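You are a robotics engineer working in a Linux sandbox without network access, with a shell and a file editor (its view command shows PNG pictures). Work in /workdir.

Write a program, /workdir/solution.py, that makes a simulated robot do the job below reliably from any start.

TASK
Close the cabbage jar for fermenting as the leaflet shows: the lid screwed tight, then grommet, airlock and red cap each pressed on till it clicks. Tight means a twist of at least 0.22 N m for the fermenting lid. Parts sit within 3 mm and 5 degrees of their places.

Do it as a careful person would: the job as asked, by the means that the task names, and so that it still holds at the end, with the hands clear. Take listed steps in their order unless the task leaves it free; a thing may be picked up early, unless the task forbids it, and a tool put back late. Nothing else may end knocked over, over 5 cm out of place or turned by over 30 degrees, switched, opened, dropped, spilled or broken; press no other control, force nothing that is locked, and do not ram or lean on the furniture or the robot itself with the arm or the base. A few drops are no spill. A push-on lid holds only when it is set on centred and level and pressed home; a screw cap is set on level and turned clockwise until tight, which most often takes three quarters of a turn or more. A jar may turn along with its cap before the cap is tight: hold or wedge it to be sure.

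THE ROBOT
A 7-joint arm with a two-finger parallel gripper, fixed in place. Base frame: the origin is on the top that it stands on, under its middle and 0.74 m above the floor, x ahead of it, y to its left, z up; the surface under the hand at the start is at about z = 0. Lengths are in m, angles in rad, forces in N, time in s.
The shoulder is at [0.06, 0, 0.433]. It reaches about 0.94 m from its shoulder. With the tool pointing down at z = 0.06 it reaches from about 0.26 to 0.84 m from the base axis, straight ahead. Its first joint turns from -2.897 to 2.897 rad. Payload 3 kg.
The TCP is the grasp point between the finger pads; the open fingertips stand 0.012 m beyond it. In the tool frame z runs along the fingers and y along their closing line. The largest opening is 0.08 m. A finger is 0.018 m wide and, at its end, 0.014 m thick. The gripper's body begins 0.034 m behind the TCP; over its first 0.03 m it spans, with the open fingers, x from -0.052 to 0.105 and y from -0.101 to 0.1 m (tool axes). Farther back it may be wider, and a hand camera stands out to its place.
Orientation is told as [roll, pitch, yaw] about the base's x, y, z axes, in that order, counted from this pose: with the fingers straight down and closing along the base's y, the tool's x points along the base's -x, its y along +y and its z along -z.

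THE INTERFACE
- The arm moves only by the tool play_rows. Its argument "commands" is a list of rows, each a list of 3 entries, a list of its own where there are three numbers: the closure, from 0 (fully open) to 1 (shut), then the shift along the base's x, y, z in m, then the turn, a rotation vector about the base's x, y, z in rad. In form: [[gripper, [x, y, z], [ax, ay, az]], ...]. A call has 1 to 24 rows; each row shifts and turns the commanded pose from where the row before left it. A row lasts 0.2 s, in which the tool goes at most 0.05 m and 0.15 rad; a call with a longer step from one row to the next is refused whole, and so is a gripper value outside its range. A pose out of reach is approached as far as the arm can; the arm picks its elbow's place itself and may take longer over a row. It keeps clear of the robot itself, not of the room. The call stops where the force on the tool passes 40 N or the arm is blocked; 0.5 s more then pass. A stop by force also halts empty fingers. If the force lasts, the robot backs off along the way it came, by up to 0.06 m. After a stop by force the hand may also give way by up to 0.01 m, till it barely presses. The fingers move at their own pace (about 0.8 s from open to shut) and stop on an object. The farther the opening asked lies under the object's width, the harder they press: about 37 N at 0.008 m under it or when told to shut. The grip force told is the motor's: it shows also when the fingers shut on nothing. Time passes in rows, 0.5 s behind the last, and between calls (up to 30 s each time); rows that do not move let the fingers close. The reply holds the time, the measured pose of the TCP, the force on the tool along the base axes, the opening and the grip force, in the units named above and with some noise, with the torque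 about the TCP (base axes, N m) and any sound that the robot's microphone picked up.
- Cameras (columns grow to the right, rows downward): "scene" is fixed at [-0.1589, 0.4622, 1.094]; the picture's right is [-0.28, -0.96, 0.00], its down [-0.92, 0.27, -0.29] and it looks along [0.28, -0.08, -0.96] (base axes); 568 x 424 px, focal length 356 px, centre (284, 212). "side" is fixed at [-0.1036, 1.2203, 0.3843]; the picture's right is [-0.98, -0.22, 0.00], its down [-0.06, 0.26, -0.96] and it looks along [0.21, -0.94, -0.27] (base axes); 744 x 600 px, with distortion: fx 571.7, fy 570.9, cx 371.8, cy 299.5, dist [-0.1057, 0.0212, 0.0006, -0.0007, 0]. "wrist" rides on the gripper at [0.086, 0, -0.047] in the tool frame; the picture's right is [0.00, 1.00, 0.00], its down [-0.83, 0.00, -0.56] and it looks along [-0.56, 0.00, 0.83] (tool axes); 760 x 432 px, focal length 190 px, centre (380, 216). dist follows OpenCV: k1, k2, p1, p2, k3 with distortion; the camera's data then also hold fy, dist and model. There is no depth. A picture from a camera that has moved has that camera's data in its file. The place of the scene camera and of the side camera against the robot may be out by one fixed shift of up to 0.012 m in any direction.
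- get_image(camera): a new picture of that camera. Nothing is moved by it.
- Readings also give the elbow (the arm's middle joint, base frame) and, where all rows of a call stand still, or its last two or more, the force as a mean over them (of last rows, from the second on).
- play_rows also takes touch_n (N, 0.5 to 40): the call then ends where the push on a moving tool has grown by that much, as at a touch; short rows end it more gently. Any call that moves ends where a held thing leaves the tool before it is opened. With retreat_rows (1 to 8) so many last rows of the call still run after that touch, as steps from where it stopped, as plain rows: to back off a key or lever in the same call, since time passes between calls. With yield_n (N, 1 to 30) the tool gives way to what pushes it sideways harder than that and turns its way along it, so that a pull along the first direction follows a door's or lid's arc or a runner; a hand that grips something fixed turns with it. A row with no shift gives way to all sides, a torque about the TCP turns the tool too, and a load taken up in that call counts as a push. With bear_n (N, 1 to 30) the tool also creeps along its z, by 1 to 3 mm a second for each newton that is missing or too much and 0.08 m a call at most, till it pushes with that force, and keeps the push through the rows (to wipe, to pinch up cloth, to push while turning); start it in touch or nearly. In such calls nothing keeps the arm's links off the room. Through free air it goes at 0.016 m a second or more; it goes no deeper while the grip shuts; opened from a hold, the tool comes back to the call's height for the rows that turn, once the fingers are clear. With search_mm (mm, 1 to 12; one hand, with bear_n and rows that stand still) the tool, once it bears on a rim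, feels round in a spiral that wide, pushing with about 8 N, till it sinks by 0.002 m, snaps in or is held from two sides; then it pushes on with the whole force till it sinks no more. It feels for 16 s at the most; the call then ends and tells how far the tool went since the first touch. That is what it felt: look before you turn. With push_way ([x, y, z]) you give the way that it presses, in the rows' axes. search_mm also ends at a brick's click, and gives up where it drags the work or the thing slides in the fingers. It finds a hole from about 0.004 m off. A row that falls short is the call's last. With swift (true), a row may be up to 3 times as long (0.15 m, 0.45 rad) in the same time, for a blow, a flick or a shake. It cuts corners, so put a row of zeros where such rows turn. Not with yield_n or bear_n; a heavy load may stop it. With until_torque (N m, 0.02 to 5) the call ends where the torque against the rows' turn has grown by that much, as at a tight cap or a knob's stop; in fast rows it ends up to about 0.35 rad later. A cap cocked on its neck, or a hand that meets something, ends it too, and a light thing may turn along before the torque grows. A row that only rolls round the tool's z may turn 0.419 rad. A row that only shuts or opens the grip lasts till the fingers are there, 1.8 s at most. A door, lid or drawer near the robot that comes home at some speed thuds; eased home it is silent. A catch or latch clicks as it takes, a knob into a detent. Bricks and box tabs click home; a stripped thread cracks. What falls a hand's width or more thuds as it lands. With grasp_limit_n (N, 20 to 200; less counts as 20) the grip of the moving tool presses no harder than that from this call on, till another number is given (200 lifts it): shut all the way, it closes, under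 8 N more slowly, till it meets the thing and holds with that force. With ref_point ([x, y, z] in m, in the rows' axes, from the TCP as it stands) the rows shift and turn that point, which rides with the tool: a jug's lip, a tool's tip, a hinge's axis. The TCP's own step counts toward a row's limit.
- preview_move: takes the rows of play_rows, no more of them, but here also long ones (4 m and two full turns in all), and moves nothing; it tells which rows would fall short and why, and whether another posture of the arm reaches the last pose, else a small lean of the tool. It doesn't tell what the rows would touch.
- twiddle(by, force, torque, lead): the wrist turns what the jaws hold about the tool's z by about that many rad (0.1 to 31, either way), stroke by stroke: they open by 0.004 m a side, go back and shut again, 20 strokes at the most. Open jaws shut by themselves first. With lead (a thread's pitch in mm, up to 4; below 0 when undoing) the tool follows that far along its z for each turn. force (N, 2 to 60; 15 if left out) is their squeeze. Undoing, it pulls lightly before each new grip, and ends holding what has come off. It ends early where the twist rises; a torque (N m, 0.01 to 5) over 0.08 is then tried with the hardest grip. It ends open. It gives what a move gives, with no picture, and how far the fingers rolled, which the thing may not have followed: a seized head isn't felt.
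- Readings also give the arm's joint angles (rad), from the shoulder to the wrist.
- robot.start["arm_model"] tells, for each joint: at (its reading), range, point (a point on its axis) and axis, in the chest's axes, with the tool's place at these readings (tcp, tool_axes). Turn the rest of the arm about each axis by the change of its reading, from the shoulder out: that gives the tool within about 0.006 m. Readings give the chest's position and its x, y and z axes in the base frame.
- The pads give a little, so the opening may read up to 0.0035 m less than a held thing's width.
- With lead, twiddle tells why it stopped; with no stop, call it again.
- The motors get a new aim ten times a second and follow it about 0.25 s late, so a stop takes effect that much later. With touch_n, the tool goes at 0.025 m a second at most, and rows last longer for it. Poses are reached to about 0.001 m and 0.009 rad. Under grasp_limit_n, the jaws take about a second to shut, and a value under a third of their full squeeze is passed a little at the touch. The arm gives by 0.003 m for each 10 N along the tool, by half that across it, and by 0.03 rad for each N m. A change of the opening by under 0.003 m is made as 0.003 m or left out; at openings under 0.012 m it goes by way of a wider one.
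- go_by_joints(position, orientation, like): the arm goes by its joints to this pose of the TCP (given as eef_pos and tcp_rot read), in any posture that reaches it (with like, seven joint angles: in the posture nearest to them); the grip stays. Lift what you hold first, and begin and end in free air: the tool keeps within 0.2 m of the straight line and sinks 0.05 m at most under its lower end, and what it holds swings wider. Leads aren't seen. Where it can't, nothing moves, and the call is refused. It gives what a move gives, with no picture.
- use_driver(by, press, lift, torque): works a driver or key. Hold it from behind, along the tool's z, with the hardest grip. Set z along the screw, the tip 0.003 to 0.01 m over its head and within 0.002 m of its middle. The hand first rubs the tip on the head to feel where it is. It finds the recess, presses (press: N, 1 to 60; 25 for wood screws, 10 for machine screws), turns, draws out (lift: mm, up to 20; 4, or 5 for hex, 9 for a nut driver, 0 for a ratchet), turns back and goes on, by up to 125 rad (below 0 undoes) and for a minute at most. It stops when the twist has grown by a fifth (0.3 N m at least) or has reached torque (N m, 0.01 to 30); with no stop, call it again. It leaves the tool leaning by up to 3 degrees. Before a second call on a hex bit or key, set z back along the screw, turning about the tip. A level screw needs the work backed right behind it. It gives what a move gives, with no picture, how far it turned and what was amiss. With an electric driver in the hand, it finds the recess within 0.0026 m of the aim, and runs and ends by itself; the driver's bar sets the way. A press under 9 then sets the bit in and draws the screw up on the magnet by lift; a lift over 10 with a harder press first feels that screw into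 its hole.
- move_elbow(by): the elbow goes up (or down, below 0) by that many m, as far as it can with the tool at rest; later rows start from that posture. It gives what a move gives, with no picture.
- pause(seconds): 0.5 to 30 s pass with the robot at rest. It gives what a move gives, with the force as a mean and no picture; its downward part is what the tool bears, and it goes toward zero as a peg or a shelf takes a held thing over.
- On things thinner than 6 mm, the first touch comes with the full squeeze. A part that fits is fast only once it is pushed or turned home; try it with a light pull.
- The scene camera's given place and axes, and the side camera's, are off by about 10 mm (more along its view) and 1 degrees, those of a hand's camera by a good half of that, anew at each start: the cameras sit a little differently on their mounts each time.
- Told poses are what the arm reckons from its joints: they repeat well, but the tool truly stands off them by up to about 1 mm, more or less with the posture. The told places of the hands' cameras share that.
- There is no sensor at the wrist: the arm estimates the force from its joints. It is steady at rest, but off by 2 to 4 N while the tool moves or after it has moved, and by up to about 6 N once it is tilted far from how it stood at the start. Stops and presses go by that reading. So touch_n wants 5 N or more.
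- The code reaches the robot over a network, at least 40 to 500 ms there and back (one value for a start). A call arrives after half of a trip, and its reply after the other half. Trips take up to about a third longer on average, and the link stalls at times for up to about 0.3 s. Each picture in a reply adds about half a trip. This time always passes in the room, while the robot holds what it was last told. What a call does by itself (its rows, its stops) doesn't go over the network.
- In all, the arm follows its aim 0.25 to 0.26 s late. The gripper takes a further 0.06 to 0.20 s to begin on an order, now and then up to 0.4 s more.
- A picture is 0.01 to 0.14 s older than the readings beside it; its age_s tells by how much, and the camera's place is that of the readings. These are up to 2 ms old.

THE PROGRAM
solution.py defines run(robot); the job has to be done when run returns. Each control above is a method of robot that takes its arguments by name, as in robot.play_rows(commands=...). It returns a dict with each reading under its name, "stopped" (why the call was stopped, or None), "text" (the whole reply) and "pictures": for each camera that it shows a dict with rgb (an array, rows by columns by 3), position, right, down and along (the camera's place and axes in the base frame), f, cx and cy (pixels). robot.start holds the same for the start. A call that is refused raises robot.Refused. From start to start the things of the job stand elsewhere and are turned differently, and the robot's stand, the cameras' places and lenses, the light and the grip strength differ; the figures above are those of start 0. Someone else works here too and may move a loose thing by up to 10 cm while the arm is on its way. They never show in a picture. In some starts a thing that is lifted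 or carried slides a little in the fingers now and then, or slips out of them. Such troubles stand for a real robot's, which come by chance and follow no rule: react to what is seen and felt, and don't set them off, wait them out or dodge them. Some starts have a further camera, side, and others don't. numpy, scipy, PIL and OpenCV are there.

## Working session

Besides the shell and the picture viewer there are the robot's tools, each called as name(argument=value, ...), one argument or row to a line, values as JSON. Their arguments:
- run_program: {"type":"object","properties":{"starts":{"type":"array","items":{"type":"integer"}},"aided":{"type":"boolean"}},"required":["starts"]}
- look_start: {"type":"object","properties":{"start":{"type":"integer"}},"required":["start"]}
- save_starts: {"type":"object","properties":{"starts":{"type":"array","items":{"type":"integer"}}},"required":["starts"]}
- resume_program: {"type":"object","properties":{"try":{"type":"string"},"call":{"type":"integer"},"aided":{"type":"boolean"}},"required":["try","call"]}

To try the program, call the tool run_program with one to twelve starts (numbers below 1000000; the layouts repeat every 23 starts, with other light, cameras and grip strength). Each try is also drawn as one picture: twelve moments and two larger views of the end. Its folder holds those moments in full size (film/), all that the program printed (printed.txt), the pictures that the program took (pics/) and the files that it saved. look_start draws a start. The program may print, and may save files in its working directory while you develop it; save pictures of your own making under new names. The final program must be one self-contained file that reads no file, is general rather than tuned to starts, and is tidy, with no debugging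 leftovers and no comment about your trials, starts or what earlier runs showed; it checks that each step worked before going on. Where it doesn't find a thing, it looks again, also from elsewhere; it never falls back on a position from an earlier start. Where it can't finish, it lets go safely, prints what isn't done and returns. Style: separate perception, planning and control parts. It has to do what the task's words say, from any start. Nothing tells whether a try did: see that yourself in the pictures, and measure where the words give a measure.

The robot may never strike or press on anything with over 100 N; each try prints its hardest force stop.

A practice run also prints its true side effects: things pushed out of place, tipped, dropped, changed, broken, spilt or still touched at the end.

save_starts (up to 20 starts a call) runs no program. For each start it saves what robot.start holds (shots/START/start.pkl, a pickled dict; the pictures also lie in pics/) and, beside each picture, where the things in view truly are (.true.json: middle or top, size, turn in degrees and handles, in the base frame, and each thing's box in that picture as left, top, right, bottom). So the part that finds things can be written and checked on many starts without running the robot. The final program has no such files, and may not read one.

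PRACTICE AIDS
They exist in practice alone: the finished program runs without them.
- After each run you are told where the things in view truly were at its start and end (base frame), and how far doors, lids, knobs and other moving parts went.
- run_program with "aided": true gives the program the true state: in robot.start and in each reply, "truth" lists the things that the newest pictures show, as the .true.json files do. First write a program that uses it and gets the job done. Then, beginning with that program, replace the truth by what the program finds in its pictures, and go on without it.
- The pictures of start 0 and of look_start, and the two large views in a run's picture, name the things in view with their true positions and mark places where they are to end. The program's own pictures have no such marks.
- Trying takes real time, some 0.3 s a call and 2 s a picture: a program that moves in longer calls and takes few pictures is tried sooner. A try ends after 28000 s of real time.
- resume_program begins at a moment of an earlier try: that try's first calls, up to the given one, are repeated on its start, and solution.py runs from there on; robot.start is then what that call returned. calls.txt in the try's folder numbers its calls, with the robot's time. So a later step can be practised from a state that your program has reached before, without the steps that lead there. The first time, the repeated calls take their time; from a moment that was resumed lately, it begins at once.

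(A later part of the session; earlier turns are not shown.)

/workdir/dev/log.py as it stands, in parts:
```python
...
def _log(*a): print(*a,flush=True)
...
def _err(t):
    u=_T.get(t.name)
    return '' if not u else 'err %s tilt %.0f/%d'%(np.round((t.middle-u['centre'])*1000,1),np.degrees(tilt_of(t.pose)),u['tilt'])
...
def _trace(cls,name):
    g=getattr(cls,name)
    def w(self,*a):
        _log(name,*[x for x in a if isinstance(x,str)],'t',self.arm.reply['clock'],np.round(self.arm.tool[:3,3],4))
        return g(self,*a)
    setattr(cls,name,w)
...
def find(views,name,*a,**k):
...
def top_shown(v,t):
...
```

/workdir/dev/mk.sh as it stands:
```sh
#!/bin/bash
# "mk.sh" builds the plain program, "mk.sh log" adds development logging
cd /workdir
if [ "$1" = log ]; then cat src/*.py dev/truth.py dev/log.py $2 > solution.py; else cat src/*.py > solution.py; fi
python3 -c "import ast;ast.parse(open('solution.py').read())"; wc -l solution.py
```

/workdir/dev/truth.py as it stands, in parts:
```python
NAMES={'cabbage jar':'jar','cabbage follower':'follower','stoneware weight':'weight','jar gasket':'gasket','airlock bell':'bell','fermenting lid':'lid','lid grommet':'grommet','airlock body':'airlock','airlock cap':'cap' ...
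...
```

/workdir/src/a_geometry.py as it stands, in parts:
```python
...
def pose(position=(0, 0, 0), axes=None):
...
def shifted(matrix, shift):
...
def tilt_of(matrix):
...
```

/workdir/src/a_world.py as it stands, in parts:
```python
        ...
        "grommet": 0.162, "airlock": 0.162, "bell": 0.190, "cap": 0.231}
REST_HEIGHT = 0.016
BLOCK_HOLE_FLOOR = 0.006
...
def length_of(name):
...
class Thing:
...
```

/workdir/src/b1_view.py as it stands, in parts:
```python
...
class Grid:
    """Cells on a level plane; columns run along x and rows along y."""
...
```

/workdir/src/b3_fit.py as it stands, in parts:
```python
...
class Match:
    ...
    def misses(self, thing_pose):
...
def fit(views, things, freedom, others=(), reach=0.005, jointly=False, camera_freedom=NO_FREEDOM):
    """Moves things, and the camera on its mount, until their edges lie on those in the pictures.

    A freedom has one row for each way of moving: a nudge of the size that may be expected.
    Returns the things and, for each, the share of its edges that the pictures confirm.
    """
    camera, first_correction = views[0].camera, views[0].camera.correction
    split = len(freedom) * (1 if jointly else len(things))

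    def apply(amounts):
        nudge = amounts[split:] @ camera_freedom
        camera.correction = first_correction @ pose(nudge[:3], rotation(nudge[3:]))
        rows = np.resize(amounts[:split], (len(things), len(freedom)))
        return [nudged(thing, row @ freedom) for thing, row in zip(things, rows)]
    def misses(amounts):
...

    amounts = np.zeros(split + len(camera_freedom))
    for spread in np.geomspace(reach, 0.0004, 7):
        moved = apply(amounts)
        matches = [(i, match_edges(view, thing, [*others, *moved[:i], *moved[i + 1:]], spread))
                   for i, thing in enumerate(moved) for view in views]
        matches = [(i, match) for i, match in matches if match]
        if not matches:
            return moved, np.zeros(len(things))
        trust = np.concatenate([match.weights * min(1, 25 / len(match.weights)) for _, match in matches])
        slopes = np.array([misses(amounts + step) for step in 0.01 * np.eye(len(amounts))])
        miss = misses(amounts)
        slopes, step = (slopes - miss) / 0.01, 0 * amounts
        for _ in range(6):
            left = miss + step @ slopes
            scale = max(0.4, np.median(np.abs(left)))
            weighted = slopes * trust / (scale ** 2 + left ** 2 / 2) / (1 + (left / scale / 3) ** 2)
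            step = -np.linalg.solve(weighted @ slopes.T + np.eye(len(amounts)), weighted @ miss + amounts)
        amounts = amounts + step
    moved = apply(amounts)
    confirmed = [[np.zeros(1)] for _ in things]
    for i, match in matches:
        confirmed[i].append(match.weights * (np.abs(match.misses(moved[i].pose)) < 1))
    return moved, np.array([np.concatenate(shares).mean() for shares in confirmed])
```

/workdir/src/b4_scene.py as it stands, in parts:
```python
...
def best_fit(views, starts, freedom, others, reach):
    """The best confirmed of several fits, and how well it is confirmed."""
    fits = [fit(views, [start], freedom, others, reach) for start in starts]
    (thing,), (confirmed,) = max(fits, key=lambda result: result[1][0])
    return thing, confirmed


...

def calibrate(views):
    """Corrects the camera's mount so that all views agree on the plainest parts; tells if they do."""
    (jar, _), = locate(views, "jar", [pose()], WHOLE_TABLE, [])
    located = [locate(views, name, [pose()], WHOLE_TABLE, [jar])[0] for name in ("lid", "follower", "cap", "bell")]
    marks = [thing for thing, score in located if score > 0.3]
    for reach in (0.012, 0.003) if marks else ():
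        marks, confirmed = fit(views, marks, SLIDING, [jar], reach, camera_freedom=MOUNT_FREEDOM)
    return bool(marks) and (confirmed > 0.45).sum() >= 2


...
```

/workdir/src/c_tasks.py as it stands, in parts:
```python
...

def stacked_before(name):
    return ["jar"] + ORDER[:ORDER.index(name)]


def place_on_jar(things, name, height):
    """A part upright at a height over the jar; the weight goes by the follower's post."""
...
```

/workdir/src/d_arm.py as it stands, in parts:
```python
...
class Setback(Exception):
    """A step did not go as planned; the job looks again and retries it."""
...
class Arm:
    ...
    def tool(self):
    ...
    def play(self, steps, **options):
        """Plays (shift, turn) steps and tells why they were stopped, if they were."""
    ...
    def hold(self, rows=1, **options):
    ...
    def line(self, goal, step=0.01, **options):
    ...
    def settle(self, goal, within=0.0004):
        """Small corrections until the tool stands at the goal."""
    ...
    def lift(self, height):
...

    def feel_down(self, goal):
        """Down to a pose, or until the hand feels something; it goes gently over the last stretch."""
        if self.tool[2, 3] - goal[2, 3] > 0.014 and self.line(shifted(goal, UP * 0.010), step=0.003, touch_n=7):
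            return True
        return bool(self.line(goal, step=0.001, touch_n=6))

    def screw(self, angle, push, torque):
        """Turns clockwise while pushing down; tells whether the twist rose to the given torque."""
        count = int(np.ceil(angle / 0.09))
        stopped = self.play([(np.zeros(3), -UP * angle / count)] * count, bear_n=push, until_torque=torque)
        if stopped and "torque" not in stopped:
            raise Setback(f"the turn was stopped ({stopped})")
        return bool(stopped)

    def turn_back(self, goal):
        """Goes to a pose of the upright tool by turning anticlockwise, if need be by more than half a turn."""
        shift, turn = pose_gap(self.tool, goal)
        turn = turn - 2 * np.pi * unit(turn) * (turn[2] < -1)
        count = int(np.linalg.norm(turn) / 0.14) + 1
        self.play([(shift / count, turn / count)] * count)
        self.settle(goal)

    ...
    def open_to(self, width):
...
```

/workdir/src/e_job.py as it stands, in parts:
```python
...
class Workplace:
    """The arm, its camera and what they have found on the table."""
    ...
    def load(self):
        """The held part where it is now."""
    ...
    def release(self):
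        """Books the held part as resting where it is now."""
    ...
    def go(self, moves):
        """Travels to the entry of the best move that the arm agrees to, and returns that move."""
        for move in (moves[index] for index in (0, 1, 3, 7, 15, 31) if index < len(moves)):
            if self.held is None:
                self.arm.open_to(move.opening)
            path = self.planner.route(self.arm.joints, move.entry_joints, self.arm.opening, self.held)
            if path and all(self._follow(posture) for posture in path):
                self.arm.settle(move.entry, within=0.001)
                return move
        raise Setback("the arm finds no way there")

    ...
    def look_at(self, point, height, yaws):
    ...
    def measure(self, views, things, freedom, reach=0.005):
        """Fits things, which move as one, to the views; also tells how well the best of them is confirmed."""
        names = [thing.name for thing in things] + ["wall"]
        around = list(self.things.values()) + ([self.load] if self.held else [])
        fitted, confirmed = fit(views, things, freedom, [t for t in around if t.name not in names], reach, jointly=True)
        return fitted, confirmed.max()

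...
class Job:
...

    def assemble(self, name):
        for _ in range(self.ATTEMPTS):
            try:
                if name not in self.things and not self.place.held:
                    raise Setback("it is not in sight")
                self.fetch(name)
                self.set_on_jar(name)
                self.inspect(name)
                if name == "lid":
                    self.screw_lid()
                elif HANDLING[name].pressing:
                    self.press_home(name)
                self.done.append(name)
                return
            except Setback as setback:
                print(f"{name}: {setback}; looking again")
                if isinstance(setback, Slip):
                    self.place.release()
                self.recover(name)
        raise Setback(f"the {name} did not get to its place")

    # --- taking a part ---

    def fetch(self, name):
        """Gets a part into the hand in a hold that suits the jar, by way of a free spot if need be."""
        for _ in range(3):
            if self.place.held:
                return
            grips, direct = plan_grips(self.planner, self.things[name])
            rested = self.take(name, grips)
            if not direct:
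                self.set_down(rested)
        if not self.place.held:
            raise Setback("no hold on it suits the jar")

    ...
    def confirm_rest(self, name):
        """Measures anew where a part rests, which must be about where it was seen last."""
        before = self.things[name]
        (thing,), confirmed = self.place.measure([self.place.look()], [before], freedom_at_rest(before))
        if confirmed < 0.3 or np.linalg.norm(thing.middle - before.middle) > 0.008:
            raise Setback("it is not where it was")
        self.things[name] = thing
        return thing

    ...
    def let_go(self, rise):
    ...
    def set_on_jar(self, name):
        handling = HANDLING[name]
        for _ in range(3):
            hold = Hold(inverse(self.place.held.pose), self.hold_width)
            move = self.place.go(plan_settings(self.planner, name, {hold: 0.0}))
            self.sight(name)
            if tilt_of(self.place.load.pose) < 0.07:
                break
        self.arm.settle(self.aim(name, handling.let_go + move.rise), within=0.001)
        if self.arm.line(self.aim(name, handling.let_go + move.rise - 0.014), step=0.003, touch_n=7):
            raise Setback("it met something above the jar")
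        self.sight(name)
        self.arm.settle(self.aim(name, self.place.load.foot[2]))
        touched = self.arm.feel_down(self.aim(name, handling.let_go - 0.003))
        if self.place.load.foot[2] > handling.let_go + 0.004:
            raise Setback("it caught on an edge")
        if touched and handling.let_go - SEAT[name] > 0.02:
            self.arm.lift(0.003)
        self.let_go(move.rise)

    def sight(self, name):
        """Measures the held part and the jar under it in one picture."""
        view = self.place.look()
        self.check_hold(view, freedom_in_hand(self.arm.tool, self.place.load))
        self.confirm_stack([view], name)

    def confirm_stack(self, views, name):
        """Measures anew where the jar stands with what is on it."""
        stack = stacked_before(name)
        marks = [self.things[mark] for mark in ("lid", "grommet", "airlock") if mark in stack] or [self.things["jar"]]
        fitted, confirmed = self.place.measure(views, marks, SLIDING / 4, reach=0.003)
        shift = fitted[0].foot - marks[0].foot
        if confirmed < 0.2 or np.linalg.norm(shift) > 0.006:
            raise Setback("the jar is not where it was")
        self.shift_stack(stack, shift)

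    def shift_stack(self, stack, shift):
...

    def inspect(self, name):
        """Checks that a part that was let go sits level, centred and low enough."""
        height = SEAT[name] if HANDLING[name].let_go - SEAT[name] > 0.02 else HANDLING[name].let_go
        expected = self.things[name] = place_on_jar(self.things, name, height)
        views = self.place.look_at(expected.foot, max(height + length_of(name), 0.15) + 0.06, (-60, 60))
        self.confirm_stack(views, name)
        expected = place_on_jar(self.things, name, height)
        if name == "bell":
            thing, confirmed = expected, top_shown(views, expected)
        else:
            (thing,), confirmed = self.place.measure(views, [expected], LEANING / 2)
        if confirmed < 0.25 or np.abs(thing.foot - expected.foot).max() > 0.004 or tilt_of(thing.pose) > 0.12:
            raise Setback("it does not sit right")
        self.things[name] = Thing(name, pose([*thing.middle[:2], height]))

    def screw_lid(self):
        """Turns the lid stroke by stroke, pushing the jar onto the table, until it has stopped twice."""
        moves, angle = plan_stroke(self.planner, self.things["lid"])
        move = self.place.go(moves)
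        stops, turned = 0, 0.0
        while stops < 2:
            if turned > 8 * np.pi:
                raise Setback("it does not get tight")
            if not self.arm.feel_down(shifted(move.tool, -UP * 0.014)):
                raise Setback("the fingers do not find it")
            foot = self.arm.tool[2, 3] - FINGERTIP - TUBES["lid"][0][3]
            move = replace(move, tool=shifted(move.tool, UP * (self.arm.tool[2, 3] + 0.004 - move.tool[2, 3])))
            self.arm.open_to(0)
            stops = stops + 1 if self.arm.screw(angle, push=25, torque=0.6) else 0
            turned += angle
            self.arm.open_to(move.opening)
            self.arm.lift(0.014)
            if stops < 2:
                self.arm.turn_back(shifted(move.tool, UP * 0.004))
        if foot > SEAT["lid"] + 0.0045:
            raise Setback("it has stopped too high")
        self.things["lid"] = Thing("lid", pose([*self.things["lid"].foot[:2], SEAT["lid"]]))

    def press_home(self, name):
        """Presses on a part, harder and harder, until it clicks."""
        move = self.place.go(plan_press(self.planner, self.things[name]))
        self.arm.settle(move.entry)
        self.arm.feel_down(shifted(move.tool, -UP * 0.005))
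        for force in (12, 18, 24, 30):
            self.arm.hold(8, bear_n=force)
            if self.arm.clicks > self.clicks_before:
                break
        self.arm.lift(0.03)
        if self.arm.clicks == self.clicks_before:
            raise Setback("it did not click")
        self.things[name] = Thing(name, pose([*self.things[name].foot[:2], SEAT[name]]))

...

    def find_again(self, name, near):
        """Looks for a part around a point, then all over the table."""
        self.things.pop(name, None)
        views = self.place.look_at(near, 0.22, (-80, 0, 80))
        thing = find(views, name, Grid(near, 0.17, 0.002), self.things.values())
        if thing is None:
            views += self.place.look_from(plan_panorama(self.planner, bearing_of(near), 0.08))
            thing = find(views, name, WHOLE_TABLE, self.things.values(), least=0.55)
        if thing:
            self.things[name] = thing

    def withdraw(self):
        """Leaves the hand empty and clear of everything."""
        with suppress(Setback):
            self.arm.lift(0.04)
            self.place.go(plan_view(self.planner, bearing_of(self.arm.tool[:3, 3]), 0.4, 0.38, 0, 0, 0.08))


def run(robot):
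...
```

View /workdir/dev/v1.png

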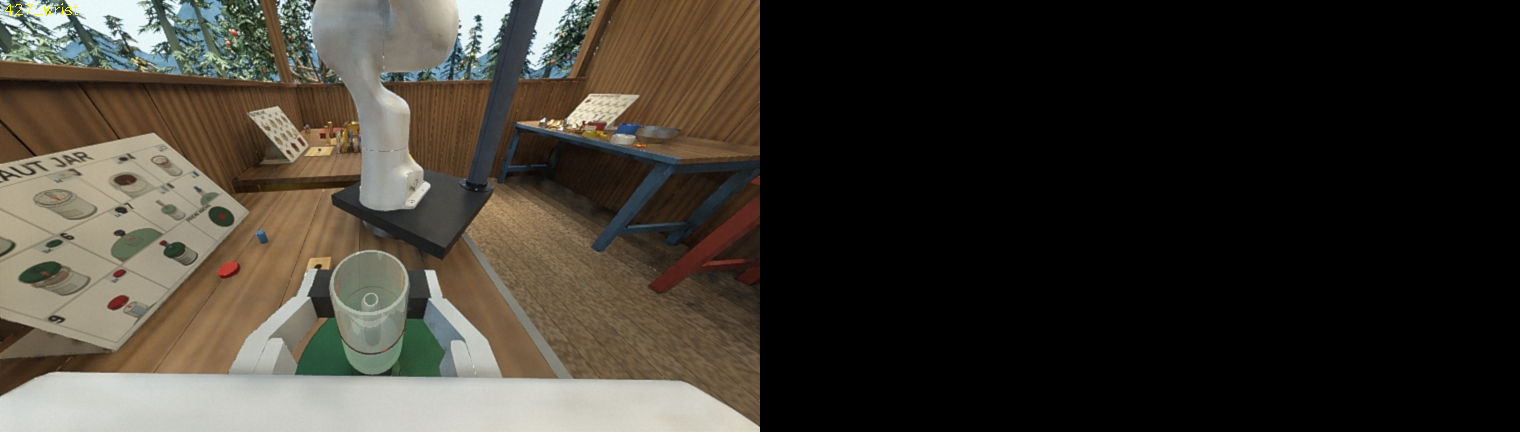

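View /workdir/dev/v2.png

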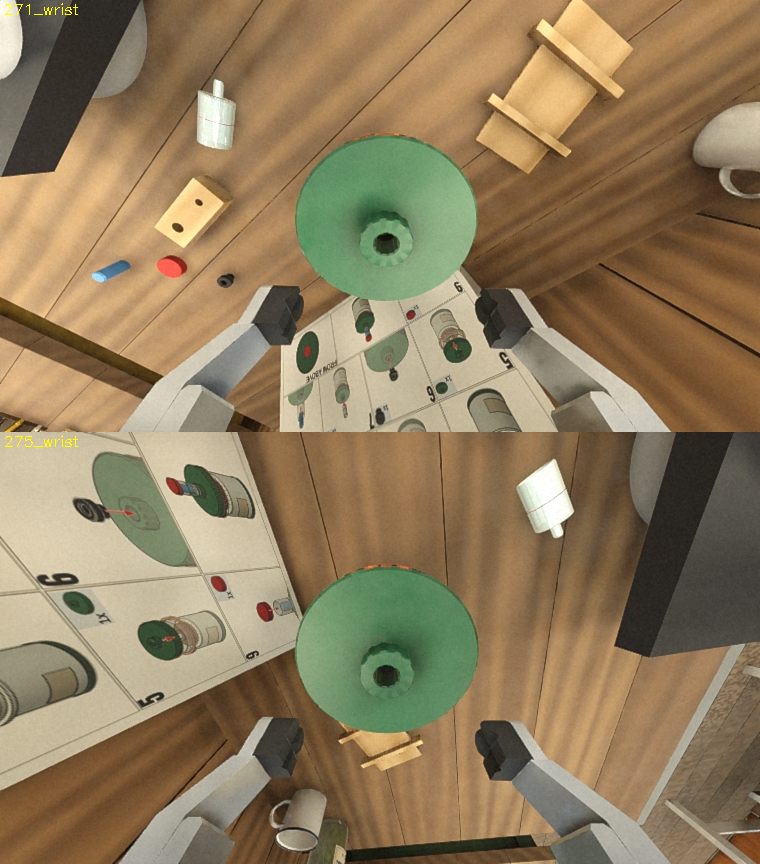

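```bash
cd /workdir && tail -8 runs/026_start1/calls.txt; cat > dev/probe_search.py <<'EOF'
def run(robot):
    arm=Arm(robot); arm.closure=1-0.033/0.08
    def T():
        o=robot.get_image(camera='wrist'); return {NAMES.get(t['name']):t for t in o['truth']}
    def rel():
        t=T(); a=t['airlock']; return np.array(a['centre'])-np.array([0.383,0.255,0]),a['tilt']
    print(arm.tool.round(3), rel())
    for off in ([0.0015,0,0],[0,0.0025,0],[-0.002,-0.002,0],[0.004,0,0]):
        r,_=rel()
        goal=shifted(arm.tool,np.array(off)-r*(1,1,0)+UP*(0.163+0.039+0.020-r[2]))
        arm.line(goal,step=0.004); arm.settle(goal)
        print('hover',rel())
        t=arm.feel_down(shifted(goal,-UP*0.023))
        print('touched',t,arm.reply['contact_force'],rel())
        t0=arm.reply['clock']
        arm.hold(8,bear_n=8,search_mm=4,push_way=[0,0,-1])
        print(arm.reply['clock']-t0,arm.reply['stopped'],arm.reply['text'][:600]); print(arm.reply['contact_force'],rel())
        arm.lift(0.03)
EOF
cat src/*.py dev/truth.py dev/probe_search.py > solution.py
```

```text
400 632.9 s play_rows
401 634.0 s go_by_joints
402 635.1 s play_rows
403 635.3 s get_image
404 638.1 s play_rows
405 640.4 s play_rows
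406 642.4 s go_by_joints
407 644.3 s go_by_joints
```

resume_program(
  try="runs/026_start1",
  call=402,
  aided=true,
)

```text
start 1: the program ran to its end; ended at 728 s after 46 calls; force stops 1, the hardest at 40 N; side effects: kraut lock is still touched; picture: runs/028_start1/film.png
truly, at the start (base frame, m): cabbage jar middle [0.384, 0.254, 0.075], turned 30.0 degrees; cabbage follower middle [0.68, 0.282, 0.023], turned -153.0 degrees; stoneware weight middle [0.711, 0.521, 0.014], turned -83.0 degrees; jar gasket middle [0.768, 0.095, 0.018], turned -128.0 degrees; airlock bell middle [0.329, -0.219, 0.018], turned -61.0 degrees; fermenting lid middle [0.497, -0.05, 0.019], turned -173.0 degrees; lid grommet middle [0.3, -0.158, 0.009], turned 38.0 degrees; airlock body middle [0.575, 0.158, 0.018], turned -15.0 degrees; airlock cap middle [0.427, -0.173, 0.006], turned -139.0 degrees; sauerkraut leaflet middle [0.516, -0.338, 0.133], turned -137.0 degrees; airlock block middle [0.318, 0.021, 0.012], turned -135.0 degrees
truly, at the end (base frame, m): cabbage jar middle [0.383, 0.255, 0.075], turned 31.0 degrees; cabbage follower middle [0.383, 0.254, 0.115], turned 88.0 degrees; stoneware weight middle [0.384, 0.255, 0.111], turned -33.0 degrees; jar gasket middle [0.383, 0.254, 0.132], turned 15.0 degrees; airlock bell middle [0.329, -0.219, 0.018], turned -61.0 degrees; fermenting lid middle [0.383, 0.255, 0.153], turned 129.0 degrees; lid grommet middle [0.382, 0.254, 0.172], turned 72.0 degrees; airlock body middle [0.385, 0.256, 0.233], turned 54.0 degrees; airlock cap middle [0.427, -0.173, 0.006], turned -139.0 degrees; airlock block middle [0.318, 0.021, 0.012], turned -135.0 degrees
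 True [2.9, -0.9, 1.7] (array([0.001, 0.002, 0.218]), 7)
20.799999999999955 None clock: 693.3
eef_pos: [0.3915, 0.261, 0.2224]
tcp_rot: [-2.904, 1.512, -2.234]
contact_force: [-1.1, 3.6, 9.6]
mean force: [1.74, -1.66, 8.33]
wrist_torque: [0.44, -0.12, -0.03]
gripper_width: 0.0344
finger_force: 19.6
joint angles: [0.637, 1.03, 0.04, 1.368, -0.016, 2.372, 0.038]
elbow: [0.31, 0.1889, 0.5249]
joints allow a turn about the tool's z of: [3.142, -4.712]
the tool went since the first touch: [0.0035, -0.0005, -0.0028]
chest position: [0.0, -0.0, 0.4332]
chest axes: [[1.0, 0.0, 0.0001], [0.0, 1.0, 0.0001], [-0.0001, -0.0001, 1.0]]
stops so far: 1, the hardest at 40 N
[-1.1, 3.6, 9.6] (array([0.003, 0.002, 0.203]), 9)
hover (array([-0.001, -0.002,  0.221]), 8)
touched True [0.6, 0.4, 4.4] (array([-0.001, -0.002,  0.22 ]), 8)
12.400000000000091 stopped in row 8: it sank and bears again, or is held from two sides; the commanded pose is now the measured one clock: 714.7
eef_pos: [0.3886, 0.2617, 0.2225]
tcp_rot: [-2.543, 1.505, -1.882]
contact_force: [1.8, -1.2, 5.4]
mean force: [1.47, -0.71, 8.17]
wrist_torque: [0.41, -0.13, 0.1]
gripper_width: 0.0344
finger_force: 19.1
joint angles: [0.635, 1.019, 0.04, 1.386, -0.003, 2.361, 0.07]
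elbow: [0.3089, 0.1881, 0.528]
joints allow a turn about the tool's z of: [2.967, -4.712]
the tool went since the first touch: [0.0009, 0.004, -0.016]
chest position: [0.0, -0.0, 0.4332]
chest axes: [[1.0, 0.0, 0.0], [0.0, 1.0, 0.0], [0.0, 0.0, 1.0]]
stops so far: 1, the hardest at 40 N
stopped in row 8: it sank and b
[1.8, -1.2, 5.4] (array([0.001, 0.003, 0.204]), 6)
hover (array([0.004, 0.   , 0.222]), 6)
touched True [-0.1, -0.3, 4.5] (array([0.004, 0.   , 0.22 ]), 6)
5.2999999999999545 stopped in row 8: it sank and bears again, or is held from two sides; the commanded pose is now the measured one clock: 725.4
eef_pos: [0.3896, 0.2608, 0.2227]
tcp_rot: [-2.847, 1.506, -2.188]
contact_force: [0.8, -1.8, 5.5]
mean force: [-0.02, -0.34, 6.56]
wrist_torque: [0.16, -0.24, -0.2]
gripper_width: 0.0344
finger_force: 19.9
joint angles: [0.625, 1.026, 0.049, 1.379, -0.005, 2.37, 0.058]
elbow: [0.3111, 0.186, 0.526]
joints allow a turn about the tool's z of: [3.142, -4.712]
the tool went since the first touch: [-0.0016, 0.0011, -0.015]
chest position: [0.0, -0.0, 0.4332]
chest axes: [[1.0, 0.0, 0.0], [0.0, 1.0, 0.0], [0.0, 0.0, 1.0]]
stops so far: 1, the hardest at 40 N
stopped in row 8: it sank a
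[0.8, -1.8, 5.5] (array([0.002, 0.002, 0.204]), 7)
```

```bash
cd /workdir && grep -v -E "^(elbow|joint|chest|gripper|finger|stops|wrist|tcp|eef|contact)" runs/028_start1/printed.txt | cut -c1-220 | head -30; grep -A8 "^text\|clock" /dev/null; python3 - <<'EOF'
import json,glob
f=sorted(glob.glob('/workdir/shots/1/pics/*.true.json'))[0]
print(open(f).read()[:600])
EOF
```

```text
[[ 0.032 -0.641 -0.766  0.385]
 [ 0.054  0.767 -0.64   0.257]
 [ 0.998 -0.021  0.059  0.268]
 [ 0.     0.     0.     1.   ]] (array([0.   , 0.   , 0.243]), 4)
hover (array([0.002, 0.   , 0.222]), 4)
touched True [0.4, 0.1, 2.8] (array([0.001, 0.   , 0.203]), 3)
17.600000000000023 None clock: 663.1
mean force: [0.38, -1.17, 9.03]
the tool went since the first touch: [0.0037, 0.0043, -0.0037]
[-1.9, -2.5, 8.6] (array([0.002, 0.002, 0.202]), 7)
hover (array([0.   , 0.002, 0.222]), 7)
touched True [2.9, -0.9, 1.7] (array([0.001, 0.002, 0.218]), 7)
20.799999999999955 None clock: 693.3
mean force: [1.74, -1.66, 8.33]
the tool went since the first touch: [0.0035, -0.0005, -0.0028]
[-1.1, 3.6, 9.6] (array([0.003, 0.002, 0.203]), 9)
hover (array([-0.001, -0.002,  0.221]), 8)
touched True [0.6, 0.4, 4.4] (array([-0.001, -0.002,  0.22 ]), 8)
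12.400000000000091 stopped in row 8: it sank and bears again, or is held from two sides; the commanded pose is now the measured one clock: 714.7
mean force: [1.47, -0.71, 8.17]
the tool went since the first touch: [0.0009, 0.004, -0.016]
stopped in row 8: it sank and b
[1.8, -1.2, 5.4] (array([0.001, 0.003, 0.204]), 6)
hover (array([0.004, 0.   , 0.222]), 6)
touched True [-0.1, -0.3, 4.5] (array([0.004, 0.   , 0.22 ]), 6)
5.2999999999999545 stopped in row 8: it sank and bears again, or is held from two sides; the commanded pose is now the measured one clock: 725.4
mean force: [-0.02, -0.34, 6.56]
the tool went since the first touch: [-0.0016, 0.0011, -0.015]
stopped in row 8: it sank a
[0.8, -1.8, 5.5] (array([0.002, 0.002, 0.204]), 7)
{"time_s": 0.0, "things": [{"name": "cabbage jar", "centre": [0.384, 0.254, 0.075], "size": [0.144, 0.144, 0.15], "yaw": 30.0, "tilt": 0, "foot_top_z": [0.0, 0.15], "box": [257, 198, 322, 267]}, {"name": "cabbage follower", "centre": [0.68, 0.282, 0.023], "size": [0.115, 0.115, 0.046], "yaw": -153.0, "tilt": 0, "foot_top_z": [0.0, 0.046], "box": [203, 129, 247, 170]}, {"name": "stoneware weight", "centre": [0.711, 0.521, 0.014], "size": [0.09, 0.09, 0.028], "yaw": -83.0, "tilt": 0, "foot_top_z": [0.0, 0.028], "box": [119, 164, 155, 198]}, {"name": "jar gasket", "centre": [0.768, 0.095, 0.018],
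```

```bash
cd /workdir && cat dev/lib.py; ls runs/026_start1/pics | tail -4; cat runs/026_start1/pics/427_wrist.json | head -c 900
```

```text
import pickle,time,json,glob,sys
for f in sorted(glob.glob('/workdir/src/*.py')): exec(compile(open(f).read(),f,'exec'))
exec(open('/workdir/dev/truth.py').read())
def load(s): return pickle.load(open(f'/workdir/shots/{s}/start.pkl','rb'))
def truths(s):
    T={}
    for k in (s%23,s):
      for f in glob.glob(f'/workdir/shots/{k}/pics/*.true.json'):
        for t in json.load(open(f))['things']: T[t['name']]=t
    return true_things(T.values())

def survey(s):
    d=pickle.load(open(glob.glob(f'/workdir/runs/02[23]_start{s%23+23}/survey.pkl')[0],'rb'))
    S=d['start']; tool=pose(S['eef_pos'],Rotation.from_euler('xyz',S['tcp_rot']).as_matrix()@TOOL_DOWN)
    cam=Camera(S['pictures']['wrist'],tool); V=[]
    for v in d['views']:
        p=dict(v['pic']); p['rgb']=cv2.imdecode(p['rgb'],1); V.append(View(cam,p,0.08))
    return cam,V,true_things(d['truth'].values()),S
def overlay(view,things,half=None,scale=4,centre=None):
    c=view.project(centre if centre is not None else things[0].middle); half=half or 40
    M=np.array([[scale,0,-scale*(c[0]-half)],[0,scale,-scale*(c[1]-half)]])
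    im=np.clip(cv2.warpAffine(view.rgb,M,(2*half*scale,)*2,flags=cv2.INTER_CUBIC),0,255).astype(np.uint8)[:,:,::-1].copy()
    for t in things:
        m=match_edges(view,t,[o for o in things if o is not t],0.0004)
        if m is None: continue
        for p,r,w in zip(view.project(transform(t.pose,m.points)),m.misses(t.pose),m.weights):
            cv2.circle(im,tuple((M@[*p,1]*8).round().astype(int)),9,(0,255,255) if abs(r)<1 and w>.3 else (255,0,255),-1,cv2.LINE_AA,3)
    return im
def tile(ims,cols,out='/workdir/dev/v.png'):
    H=max(i.shape[0] for i in ims); W=max(i.shape[1] for i in ims)
    ims=[cv2.copyMakeBorder(i,0,H-i.shape[0],0,W-i.shape[1],cv2.BORDER_CONSTANT) for i in ims]
    while len(ims)%cols: ims.append(np.zeros_like(ims[0]))
    cv2.imwrite(out,np.vstack([np.hstack(ims[i:i+cols]) for i in range(0,len(ims),cols)]))
def closeups(s):
    d=pickle.load(open(f'/workdir/runs/024_start{s}/survey.pkl','rb'))
    S=d['start']; tool=pose(S['eef_pos'],Rotation.from_euler('xyz',S['tcp_rot']).as_matrix()@TOOL_DOWN)
    cam=Camera(S['pictures']['wrist'],tool); V={}
    for v in d['views']:
        p=dict(v['pic']); p['rgb']=cv2.imdecode(p['rgb'],1); V.setdefault(v['tag'],[]).append(View(cam,p,0.08))
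    W=true_things(d['truth'].values()); N=['lid','follower','cap','bell']
    fit(V['far'],[W[n] for n in N],SLIDING,[W['jar']],0.012,camera_freedom=MOUNT_FREEDOM)
    fit(V['far']+V['lid']+V['follower']+V['cap'],[W[n] for n in N],SLIDING,[W['jar']],0.003,camera_freedom=MOUNT_FREEDOM)
    return cam,V,W
444_wrist.json
444_wrist.png
448_wrist.json
448_wrist.png
{"position": [0.4213, 0.2894, 0.3531], "right": [-0.6415, 0.7667, -0.0228], "down": [0.4396, 0.3432, -0.83], "along": [-0.6286, -0.5425, -0.5573], "f": 190.3, "cx": 380.0, "cy": 216.0, "age_s": 0.044}
```

```bash
cd /workdir && cat > dev/sub.py <<'EOF'
def sub(path, old, new, count=1):
    s=open(path).read()
    assert s.count(old)>=1, (path, old)
    open(path,'w').write(s.replace(old,new,count))
def between(path, a, b, new):
    s=open(path).read(); i=s.index(a); j=s.index(b,i) if b else len(s)
    open(path,'w').write(s[:i]+new+s[j:])
G,W,V,F,T3,S,K,P,T,CV,A,J=['/workdir/src/'+n+'.py' for n in 'a_geometry a_world b1_view b2_find b3_fit b4_scene c_kin c_plan c_tasks c_views d_arm e_job'.split()]
L='/workdir/dev/log.py'
EOF
python3 - <<'EOF'
exec(open('/workdir/dev/sub.py').read())
sub(T3,'''    Returns the things and, for each, the share of its edges that the pictures confirm.
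''','''    Returns the things and, for each, the share of its edges that the pictures confirm (NaN if it is hidden).
''')
sub(T3,'''            return moved, np.zeros(len(things))''','''            return list(things), np.full(len(things), np.nan)''')
sub(T3,'''    confirmed = [[np.zeros(1)] for _ in things]
    for i, match in matches:
        confirmed[i].append(match.weights * (np.abs(match.misses(moved[i].pose)) < 1))
    return moved, np.array([np.concatenate(shares).mean() for shares in confirmed])
''','''    confirmed, counts = np.zeros((2, len(things)))
    for i, match in matches:
        confirmed[i] += match.weights @ (np.abs(match.misses(moved[i].pose)) < 1)
        counts[i] += len(match.weights)
    return moved, confirmed / np.where(counts > 0, counts + 1, np.nan)
''')
sub(S,'''    (thing,), (confirmed,) = max(fits, key=lambda result: result[1][0])
    return thing, confirmed''','''    return max(((thing, np.nan_to_num(confirmed)) for (thing,), (confirmed,) in fits), key=lambda result: result[1])''')
sub(J,'''        return fitted, confirmed.max()''','''        return fitted, np.fmax.reduce(confirmed)''')
between(J,'    def assemble(','    # --- taking a part ---','''    def assemble(self, name):
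        for _ in range(self.ATTEMPTS):
            try:
                if not self.is_in_place(name):
                    self.fetch(name)
                    self.set_on_jar(name)
                    self.inspect(name)
                if name == "lid":
                    self.screw_lid()
                elif HANDLING[name].pressing:
                    self.press_home(name)
                foot = self.things["follower" if name in INSIDE else "jar"].foot
                self.things[name] = Thing(name, pose([*foot[:2], SEAT[name]]))
                self.done.append(name)
                return
            except Setback as setback:
                print(f"{name}: {setback}; looking again")
                self.recover(name, setback)
        raise Setback(f"the {name} did not get to its place")

    def is_in_place(self, name):
        """Whether a part was last seen level and centred on the jar, and low enough."""
        thing = self.things.get(name)
        if thing is None:
            return False
        aside = np.linalg.norm((thing.foot - place_on_jar(self.things, name, 0).foot)[:2])
        return aside < 0.005 and tilt_of(thing.pose) < 0.14 and SEAT[name] - 0.004 < thing.foot[2] < rest_height(name) + 0.004

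''')
sub(J,'''            if self.place.held:
                return
            grips''','''            if self.place.held:
                return
            if name not in self.things:
                raise Setback("it is not in sight")
            grips''')
sub(J,'if confirmed < 0.3 or np.linalg.norm(thing.middle - before.middle) > 0.008:','if not confirmed > 0.3 or np.linalg.norm(thing.middle - before.middle) > 0.008:')
between(J,'        touched = self.arm.feel_down(self.aim(name, handling.let_go - 0.003))','    def sight(','''        self.lower_onto_jar(name)
        self.let_go(move.rise)

    def lower_onto_jar(self, name):
        """Lowers the held part by touch; if it meets a rim, a light push and then a search guide it in."""
        level = HANDLING[name].let_go
        falls = level > rest_height(name)
        touched = self.arm.feel_down(self.aim(name, level - (0.003 if falls else 0.006)))
        for search in ({}, {"search_mm": 4}):
            if self.place.load.foot[2] > level + 0.004:
                self.arm.hold(5, bear_n=7, push_way=[0, 0, -1], **search)
        if self.place.load.foot[2] > level + 0.004:
            raise Setback("it caught on an edge")
        if not touched and not falls:
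            raise Setback("it found nothing to rest on")
        if touched and falls:
            self.arm.lift(0.003)

''')
sub(J,'''        if confirmed < 0.2 or np.linalg.norm(shift) > 0.006:
            raise Setback("the jar is not where it was")
        self.shift_stack(stack, shift)
''','''        if confirmed < 0.2 or np.linalg.norm(shift) > 0.006:
            raise Setback("the jar is not where it was")
        self.shift_stack(stack, shift)
''')
between(J,'    def inspect(','    def screw_lid(','''    def inspect(self, name):
        """Checks that a part that was let go has come to rest in its place."""
        self.things[name] = place_on_jar(self.things, name, rest_height(name))
        views = self.look_at_jar(name)
        self.confirm_stack(views, name)
        self.things.pop(name)
        self.find_on_jar(views, name)
        if not self.is_in_place(name):
            raise Setback("it does not sit right")

    def look_at_jar(self, name):
        return self.place.look_at(self.things["jar"].foot, max(rest_height(name) + length_of(name), 0.15) + 0.06, (-60, 60))

    def find_on_jar(self, views, name):
        thing = find_near(views, place_on_jar(self.things, name, rest_height(name)), self.things.values())
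        if thing:
            self.things[name] = thing

''')
between(J,'            self.arm.open_to(0)\n','            turned += angle','''            self.arm.open_to(0)
            stops = stops + 1 if self.arm.screw(angle, push=24, torque=0.6) else 0
''')
sub(J,'''        self.things["lid"] = Thing("lid", pose([*self.things["lid"].foot[:2], SEAT["lid"]]))
''','')
between(J,'        for force in (12, 18, 24, 30):','    def find_again(','''        for force in (10, 16, 22, 27, 30):
            if force < 30 or self.arm.clicks == self.clicks_before:
                self.arm.hold(6, bear_n=force)
        self.arm.ease_off(0.03)
        if self.arm.clicks == self.clicks_before:
            raise Setback("it did not click")

    # --- after a setback ---

    def recover(self, name, setback):
        """Draws the hand back and finds the jar and the part anew."""
        for _ in range(2):
            try:
                if isinstance(setback, Slip):
                    self.place.release()
                near = self.things[name].middle if name in self.things else self.arm.tool[:3, 3]
                if not self.place.held:
                    self.arm.open_to(self.arm.opening + NARROW_SPARE)
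                self.arm.ease_off(0.05)
                if np.linalg.norm((near - self.things["jar"].foot)[:2]) < 0.09:
                    views = self.find_jar_again(name)
                    if not self.place.held:
                        self.things.pop(name, None)
                        self.find_on_jar(views, name)
                        if name in self.things:
                            return
                if not self.place.held:
                    self.find_again(name, near)
                return
            except Setback as further:
                setback = further

    def find_jar_again(self, name):
        """Finds the jar by the plainest thing on it, wherever it has been pushed; returns the views."""
        views = self.look_at_jar(name)
        stack = stacked_before(name)
        mark = self.things[[mark for mark in ("jar", "weight", "gasket", "lid") if mark in stack][-1]]
        others = [thing for thing in self.things.values() if thing.name not in stack + [name]]
        found = find(views, mark.name, Grid(mark.foot, 0.2, 0.003), others, [([pose(UP * mark.foot[2])], SLIDING)])
        if found and np.linalg.norm(found.foot - mark.foot) > 0.004:
            self.shift_stack(stack, found.foot - mark.foot)
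        return views

''')
sub(J,'self.arm.open_to(move.opening)\n            self.arm.lift(0.014)','self.arm.open_to(move.opening)\n            self.arm.ease_off(0.014)')
sub(T,'''def stacked_before(name):''','''def rest_height(name):
    """Where a part rests on the jar before it is screwed or pressed on."""
    return HANDLING[name].let_go if HANDLING[name].let_go < SEAT[name] + 0.01 else SEAT[name]


def stacked_before(name):''')
sub(W,'''REST_HEIGHT =''','''INSIDE = ("follower", "weight")
REST_HEIGHT =''')
sub(S,'''def calibrate(views):''','''def find_near(views, expected, others):
    """A part that is on the jar about where it is expected, perhaps askew or too high, or None."""
    if expected.name == "bell":
        return expected if top_shown(views, expected) > 0.3 else None
    others = [other for other in others if other.name != "wall"]
    thing, confirmed = best_fit(views, [expected], LEANING / 2, others, 0.005)
    if confirmed < 0.45:
        starts = [replace(expected, pose=shifted(expected.pose, UP * higher)) for higher in (0, 0.008, 0.016)]
        thing, confirmed = best_fit(views, starts, LEANING * 1.5, others, 0.010)
    return thing if confirmed > 0.35 else None


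def calibrate(views):''')
sub(A,'''    def feel_down(''','''    def ease_off(self, height):
        """Ends a push and rises; after a force stop it sets out once more."""
        goal = shifted(self.tool, UP * height)
        for _ in range(2):
            if not self.line(goal, step=0.005):
                break

    def feel_down(''')
between(A,'        count = int(np.ceil(angle / 0.09))','    def turn_back(','''        self.hold(3, bear_n=push / 2)
        self.hold(3, bear_n=push * 0.8)
        count = int(np.ceil(angle / 0.09))
        return "torque" in (self.play([(np.zeros(3), -UP * angle / count)] * count, bear_n=push, until_torque=torque) or "")

''')
open(L,'a').write('''_ho=Arm.hold
def _hold(self,rows=1,**o):
    r=_ho(self,rows,**o)
    if o: _log('   bear',o,self.reply['eef_pos'],self.reply['contact_force'])
    return r
Arm.hold=_hold
_lo=Workplace.look
def _look(self):
    v=_lo(self); v.n=_n[0]; return v
Workplace.look=_look
_rec=[]; _fit=fit
def fit(views,things,freedom,others=(),reach=0.005,jointly=False,camera_freedom=NO_FREEDOM):
    out=_fit(views,things,freedom,others,reach,jointly,camera_freedom)
    if _n[0]>11 and len(views)<=3:
        import pickle
        c=views[0].camera
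        _rec.append(dict(views=[(v.n,v.opening) for v in views],things=[(t.name,t.pose) for t in things],others=[(t.name,t.pose) for t in others],freedom=freedom,reach=reach,jointly=jointly,truth=dict(_T),out=[t.pose for t in out[0]],conf=out[1]))
        pickle.dump((c.lens,c.told_mount,c.correction,_rec),open('fits.pkl','wb'))
    return out
_fn=find_near
def find_near(v,e,o):
    t=_fn(v,e,o); _log('  pic',_n[0],'find_near',e.name,'conf',_rec[-1]['conf'].round(2),t and (np.round((t.foot-e.foot)*1000,1),_err(t))); return t
for _k in ('recover','find_jar_again'): _trace(Job,_k)
''')
EOF
dev/mk.sh log
```

```text
1739 solution.py
```

```bash
cd /workdir && python3 - <<'EOF'
exec(open('/workdir/dev/sub.py').read())
sub(J,'''        stack = stacked_before(name)
        mark = self.things[[mark''','''        with suppress(Setback):
            self.confirm_stack(views, name)
            return views
        stack = stacked_before(name)
        mark = self.things[[mark''')
sub(J,'''        if found and np.linalg.norm(found.foot - mark.foot) > 0.004:
''','''        if found:
''')
EOF
dev/mk.sh log; cat > dev/sum.py <<'EOF'
import sys,glob,re
for d in sorted(glob.glob(f'/workdir/runs/{sys.argv[1]}_start*'),key=lambda x:int(x.split('start')[1])):
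    t=open(d+'/printed.txt').read().splitlines()
    print(d.split('/')[-1], '|', ' | '.join(l[:90] for l in t if re.match(r'(\w+: |Stopped|The jar|Traceback|\w*Error)',l) or 'REFUSED' in l or '40 N' in l or 'thud' in l or 'crack' in l))
EOF
cat >> dev/log.py <<'EOF'
_run=run
def run(robot):
    try: _run(robot)
    finally: print('\n'.join(['.'*79]*24))
EOF
dev/mk.sh log
```

```text
1742 solution.py
1746 solution.py
```

run_program(
  starts=[21,0,1,2,3,4,5,6,7,8,9,10],
  aided=true,
)

```text
start 21: the program ran to its end; ended at 710 s after 490 calls; force stops 1, the hardest at 40 N; side effects: none; picture: runs/029_start21/film.png
truly, at the start (base frame, m): cabbage jar middle [0.12, 0.424, 0.075], turned 45.0 degrees; cabbage follower middle [0.34, 0.545, 0.023], turned 152.0 degrees; stoneware weight middle [0.107, 0.779, 0.014], turned -63.0 degrees; jar gasket middle [0.338, 0.778, 0.018], turned -74.0 degrees; airlock bell middle [0.369, 0.012, 0.018], turned -138.0 degrees; fermenting lid middle [0.37, 0.26, 0.019], turned -90.0 degrees; lid grommet middle [0.268, 0.109, 0.009], turned -78.0 degrees; airlock body middle [0.278, 0.399, 0.018], turned 73.0 degrees; airlock cap middle [0.343, 0.128, 0.006], turned 89.0 degrees; airlock block middle [0.21, 0.24, 0.012], turned -90.0 degrees
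truly, at the end (base frame, m): cabbage jar middle [0.119, 0.425, 0.075], turned 42.0 degrees; cabbage follower middle [0.119, 0.425, 0.115], turned -31.0 degrees; stoneware weight middle [0.119, 0.425, 0.111], turned -78.0 degrees; jar gasket middle [0.119, 0.426, 0.132], turned 66.0 degrees; airlock bell middle [0.121, 0.426, 0.208], turned -56.0 degrees; fermenting lid middle [0.119, 0.425, 0.153], turned 129.0 degrees; lid grommet middle [0.119, 0.425, 0.171], turned -33.0 degrees; airlock body middle [0.119, 0.425, 0.201], turned 82.0 degrees; airlock cap middle [0.119, 0.425, 0.238], turned -22.0 degrees; airlock block middle [0.21, 0.24, 0.012], turned -90.0 degrees
r cap conf [0.83] (array([ 0.1,  0. , -1. ]), 'err [-0.5  0.3 -1. ] tilt 2/0')
press_home cap t 680.7 [0.1176 0.4248 0.3052]
   stop t 693.5 [0.1184, 0.4263, 0.2567] [-1.7, -0.1, 2.4] stopped in row 8: the force on the tool changed by as much as was aske
   bear {'bear_n': 10} [0.1186, 0.4265, 0.2564] [-2.1, 0.0, 8.1]
   bear {'bear_n': 16} [0.1183, 0.4268, 0.2565] [-1.2, -3.1, 15.9]
   bear {'bear_n': 22} [0.1185, 0.4268, 0.2564] [-2.2, -2.8, 21.2]
   bear {'bear_n': 27} [0.1184, 0.4273, 0.2563] [-2.3, -6.3, 26.7]
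The jar is closed.
withdraw t 702.6 [0.118  0.4258 0.2764]
...............................................................................
...............................................................................
...............................................................................
...............................................................................
...............................................................................
...............................................................................
...............................................................................
...............................................................................
...............................................................................
...............................................................................
...............................................................................
...............................................................................
...............................................................................
...............................................................................
...............................................................................
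...............................................................................
...............................................................................
...............................................................................
...............................................................................
...............................................................................
...............................................................................
...............................................................................
...............................................................................
...............................................................................

start 0: the program ran to its end; ended at 879 s after 627 calls; force stops 0; side effects: none; picture: runs/029_start0/film.png
truly, at the start (base frame, m): cabbage jar middle [0.301, 0.401, 0.075], turned 179.0 degrees; cabbage follower middle [0.205, 0.611, 0.023], turned 84.0 degrees; stoneware weight middle [-0.009, 0.607, 0.014], turned -89.0 degrees; jar gasket middle [0.4, 0.6, 0.018], turned -111.0 degrees; airlock bell middle [0.295, -0.019, 0.018], turned 96.0 degrees; fermenting lid middle [0.376, 0.231, 0.019], turned -98.0 degrees; lid grommet middle [0.155, 0.397, 0.009], turned -143.0 degrees; airlock body middle [0.192, -0.027, 0.018], turned 5.0 degrees; airlock cap middle [0.155, 0.293, 0.006], turned -43.0 degrees; sauerkraut leaflet middle [0.585, 0.156, 0.133], turned -87.0 degrees; airlock block middle [0.21, 0.14, 0.012], turned -90.0 degrees
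truly, at the end (base frame, m): cabbage jar middle [0.3, 0.402, 0.075], turned 177.0 degrees; cabbage follower middle [0.301, 0.403, 0.115], turned -17.0 degrees; stoneware weight middle [0.302, 0.403, 0.111], turned -11.0 degrees; jar gasket middle [0.299, 0.402, 0.132], turned 44.0 degrees; airlock bell middle [0.301, 0.403, 0.208], turned 158.0 degrees; fermenting lid middle [0.3, 0.402, 0.153], turned -128.0 degrees; lid grommet middle [0.301, 0.402, 0.171], turned -158.0 degrees; airlock body middle [0.301, 0.402, 0.201], turned 47.0 degrees; airlock cap middle [0.301, 0.403, 0.238], turned 127.0 degrees; airlock block middle [0.21, 0.14, 0.012], turned -90.0 degrees
]), 'err [-0.1  0.2 -1.9] tilt 0/0')
press_home cap t 845.7 [0.3007 0.4021 0.3049]
   HEARD snap t 858.2
   stop t 858.2 [0.301, 0.4028, 0.2571] [-0.8, -1.4, 1.3] stopped in row 6: the force on the tool changed by as much as was aske
   bear {'bear_n': 10} [0.3012, 0.4028, 0.2569] [-2.0, -2.0, 9.5]
   HEARD pop t 862.0
   bear {'bear_n': 16} [0.3014, 0.4032, 0.2566] [-2.7, -3.2, 15.9]
   bear {'bear_n': 22} [0.3016, 0.4034, 0.2566] [-3.3, -3.3, 20.7]
   bear {'bear_n': 27} [0.302, 0.4041, 0.2566] [-3.8, -4.8, 27.0]
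The jar is closed.
withdraw t 867.3 [0.301  0.4019 0.2749]
...............................................................................
...............................................................................
...............................................................................
...............................................................................
...............................................................................
...............................................................................
...............................................................................
...............................................................................
...............................................................................
...............................................................................
...............................................................................
...............................................................................
...............................................................................
...............................................................................
...............................................................................
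...............................................................................
...............................................................................
...............................................................................
...............................................................................
...............................................................................
...............................................................................
...............................................................................
...............................................................................
...............................................................................

start 1: the program ran to its end; ended at 856 s after 545 calls; force stops 1, the hardest at 40 N; side effects: none; picture: runs/029_start1/film.png
truly, at the start (base frame, m): cabbage jar middle [0.384, 0.254, 0.075], turned 30.0 degrees; cabbage follower middle [0.68, 0.282, 0.023], turned -153.0 degrees; stoneware weight middle [0.711, 0.521, 0.014], turned -83.0 degrees; jar gasket middle [0.768, 0.095, 0.018], turned -128.0 degrees; airlock bell middle [0.329, -0.219, 0.018], turned -61.0 degrees; fermenting lid middle [0.497, -0.05, 0.019], turned -173.0 degrees; lid grommet middle [0.3, -0.158, 0.009], turned 38.0 degrees; airlock body middle [0.575, 0.158, 0.018], turned -15.0 degrees; airlock cap middle [0.427, -0.173, 0.006], turned -139.0 degrees; sauerkraut leaflet middle [0.516, -0.338, 0.133], turned -137.0 degrees; airlock block middle [0.318, 0.021, 0.012], turned -135.0 degrees
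truly, at the end (base frame, m): cabbage jar middle [0.383, 0.255, 0.075], turned 30.0 degrees; cabbage follower middle [0.384, 0.255, 0.115], turned -143.0 degrees; stoneware weight middle [0.384, 0.256, 0.111], turned -34.0 degrees; jar gasket middle [0.383, 0.254, 0.132], turned 102.0 degrees; airlock bell middle [0.383, 0.256, 0.208], turned -152.0 degrees; fermenting lid middle [0.383, 0.255, 0.153], turned -102.0 degrees; lid grommet middle [0.384, 0.255, 0.171], turned 106.0 degrees; airlock body middle [0.384, 0.255, 0.201], turned 53.0 degrees; airlock cap middle [0.384, 0.255, 0.237], turned 1.0 degrees; airlock block middle [0.318, 0.021, 0.012], turned -135.0 degrees
-0.2,  0.2, -0.9]), 'err [ 0.9  1.4 -0.9] tilt 3/0')
press_home cap t 823.6 [0.3843 0.2555 0.3054]
   stop t 838.6 [0.3845, 0.2576, 0.2568] [-1.2, 0.4, 1.7] stopped in row 8: the force on the tool changed by as much as was aske
   bear {'bear_n': 10} [0.3848, 0.2575, 0.2565] [-1.7, 0.1, 9.8]
   HEARD snap, pop t 842.4
   bear {'bear_n': 16} [0.3849, 0.2579, 0.2551] [-2.5, -2.5, 15.7]
   bear {'bear_n': 22} [0.3855, 0.2584, 0.2549] [-4.2, -3.4, 23.3]
   bear {'bear_n': 27} [0.3856, 0.2581, 0.2548] [-4.4, -3.1, 27.8]
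The jar is closed.
withdraw t 848.2 [0.3841 0.2578 0.2729]
...............................................................................
...............................................................................
...............................................................................
...............................................................................
...............................................................................
...............................................................................
...............................................................................
...............................................................................
...............................................................................
...............................................................................
...............................................................................
...............................................................................
...............................................................................
...............................................................................
...............................................................................
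...............................................................................
...............................................................................
...............................................................................
...............................................................................
...............................................................................
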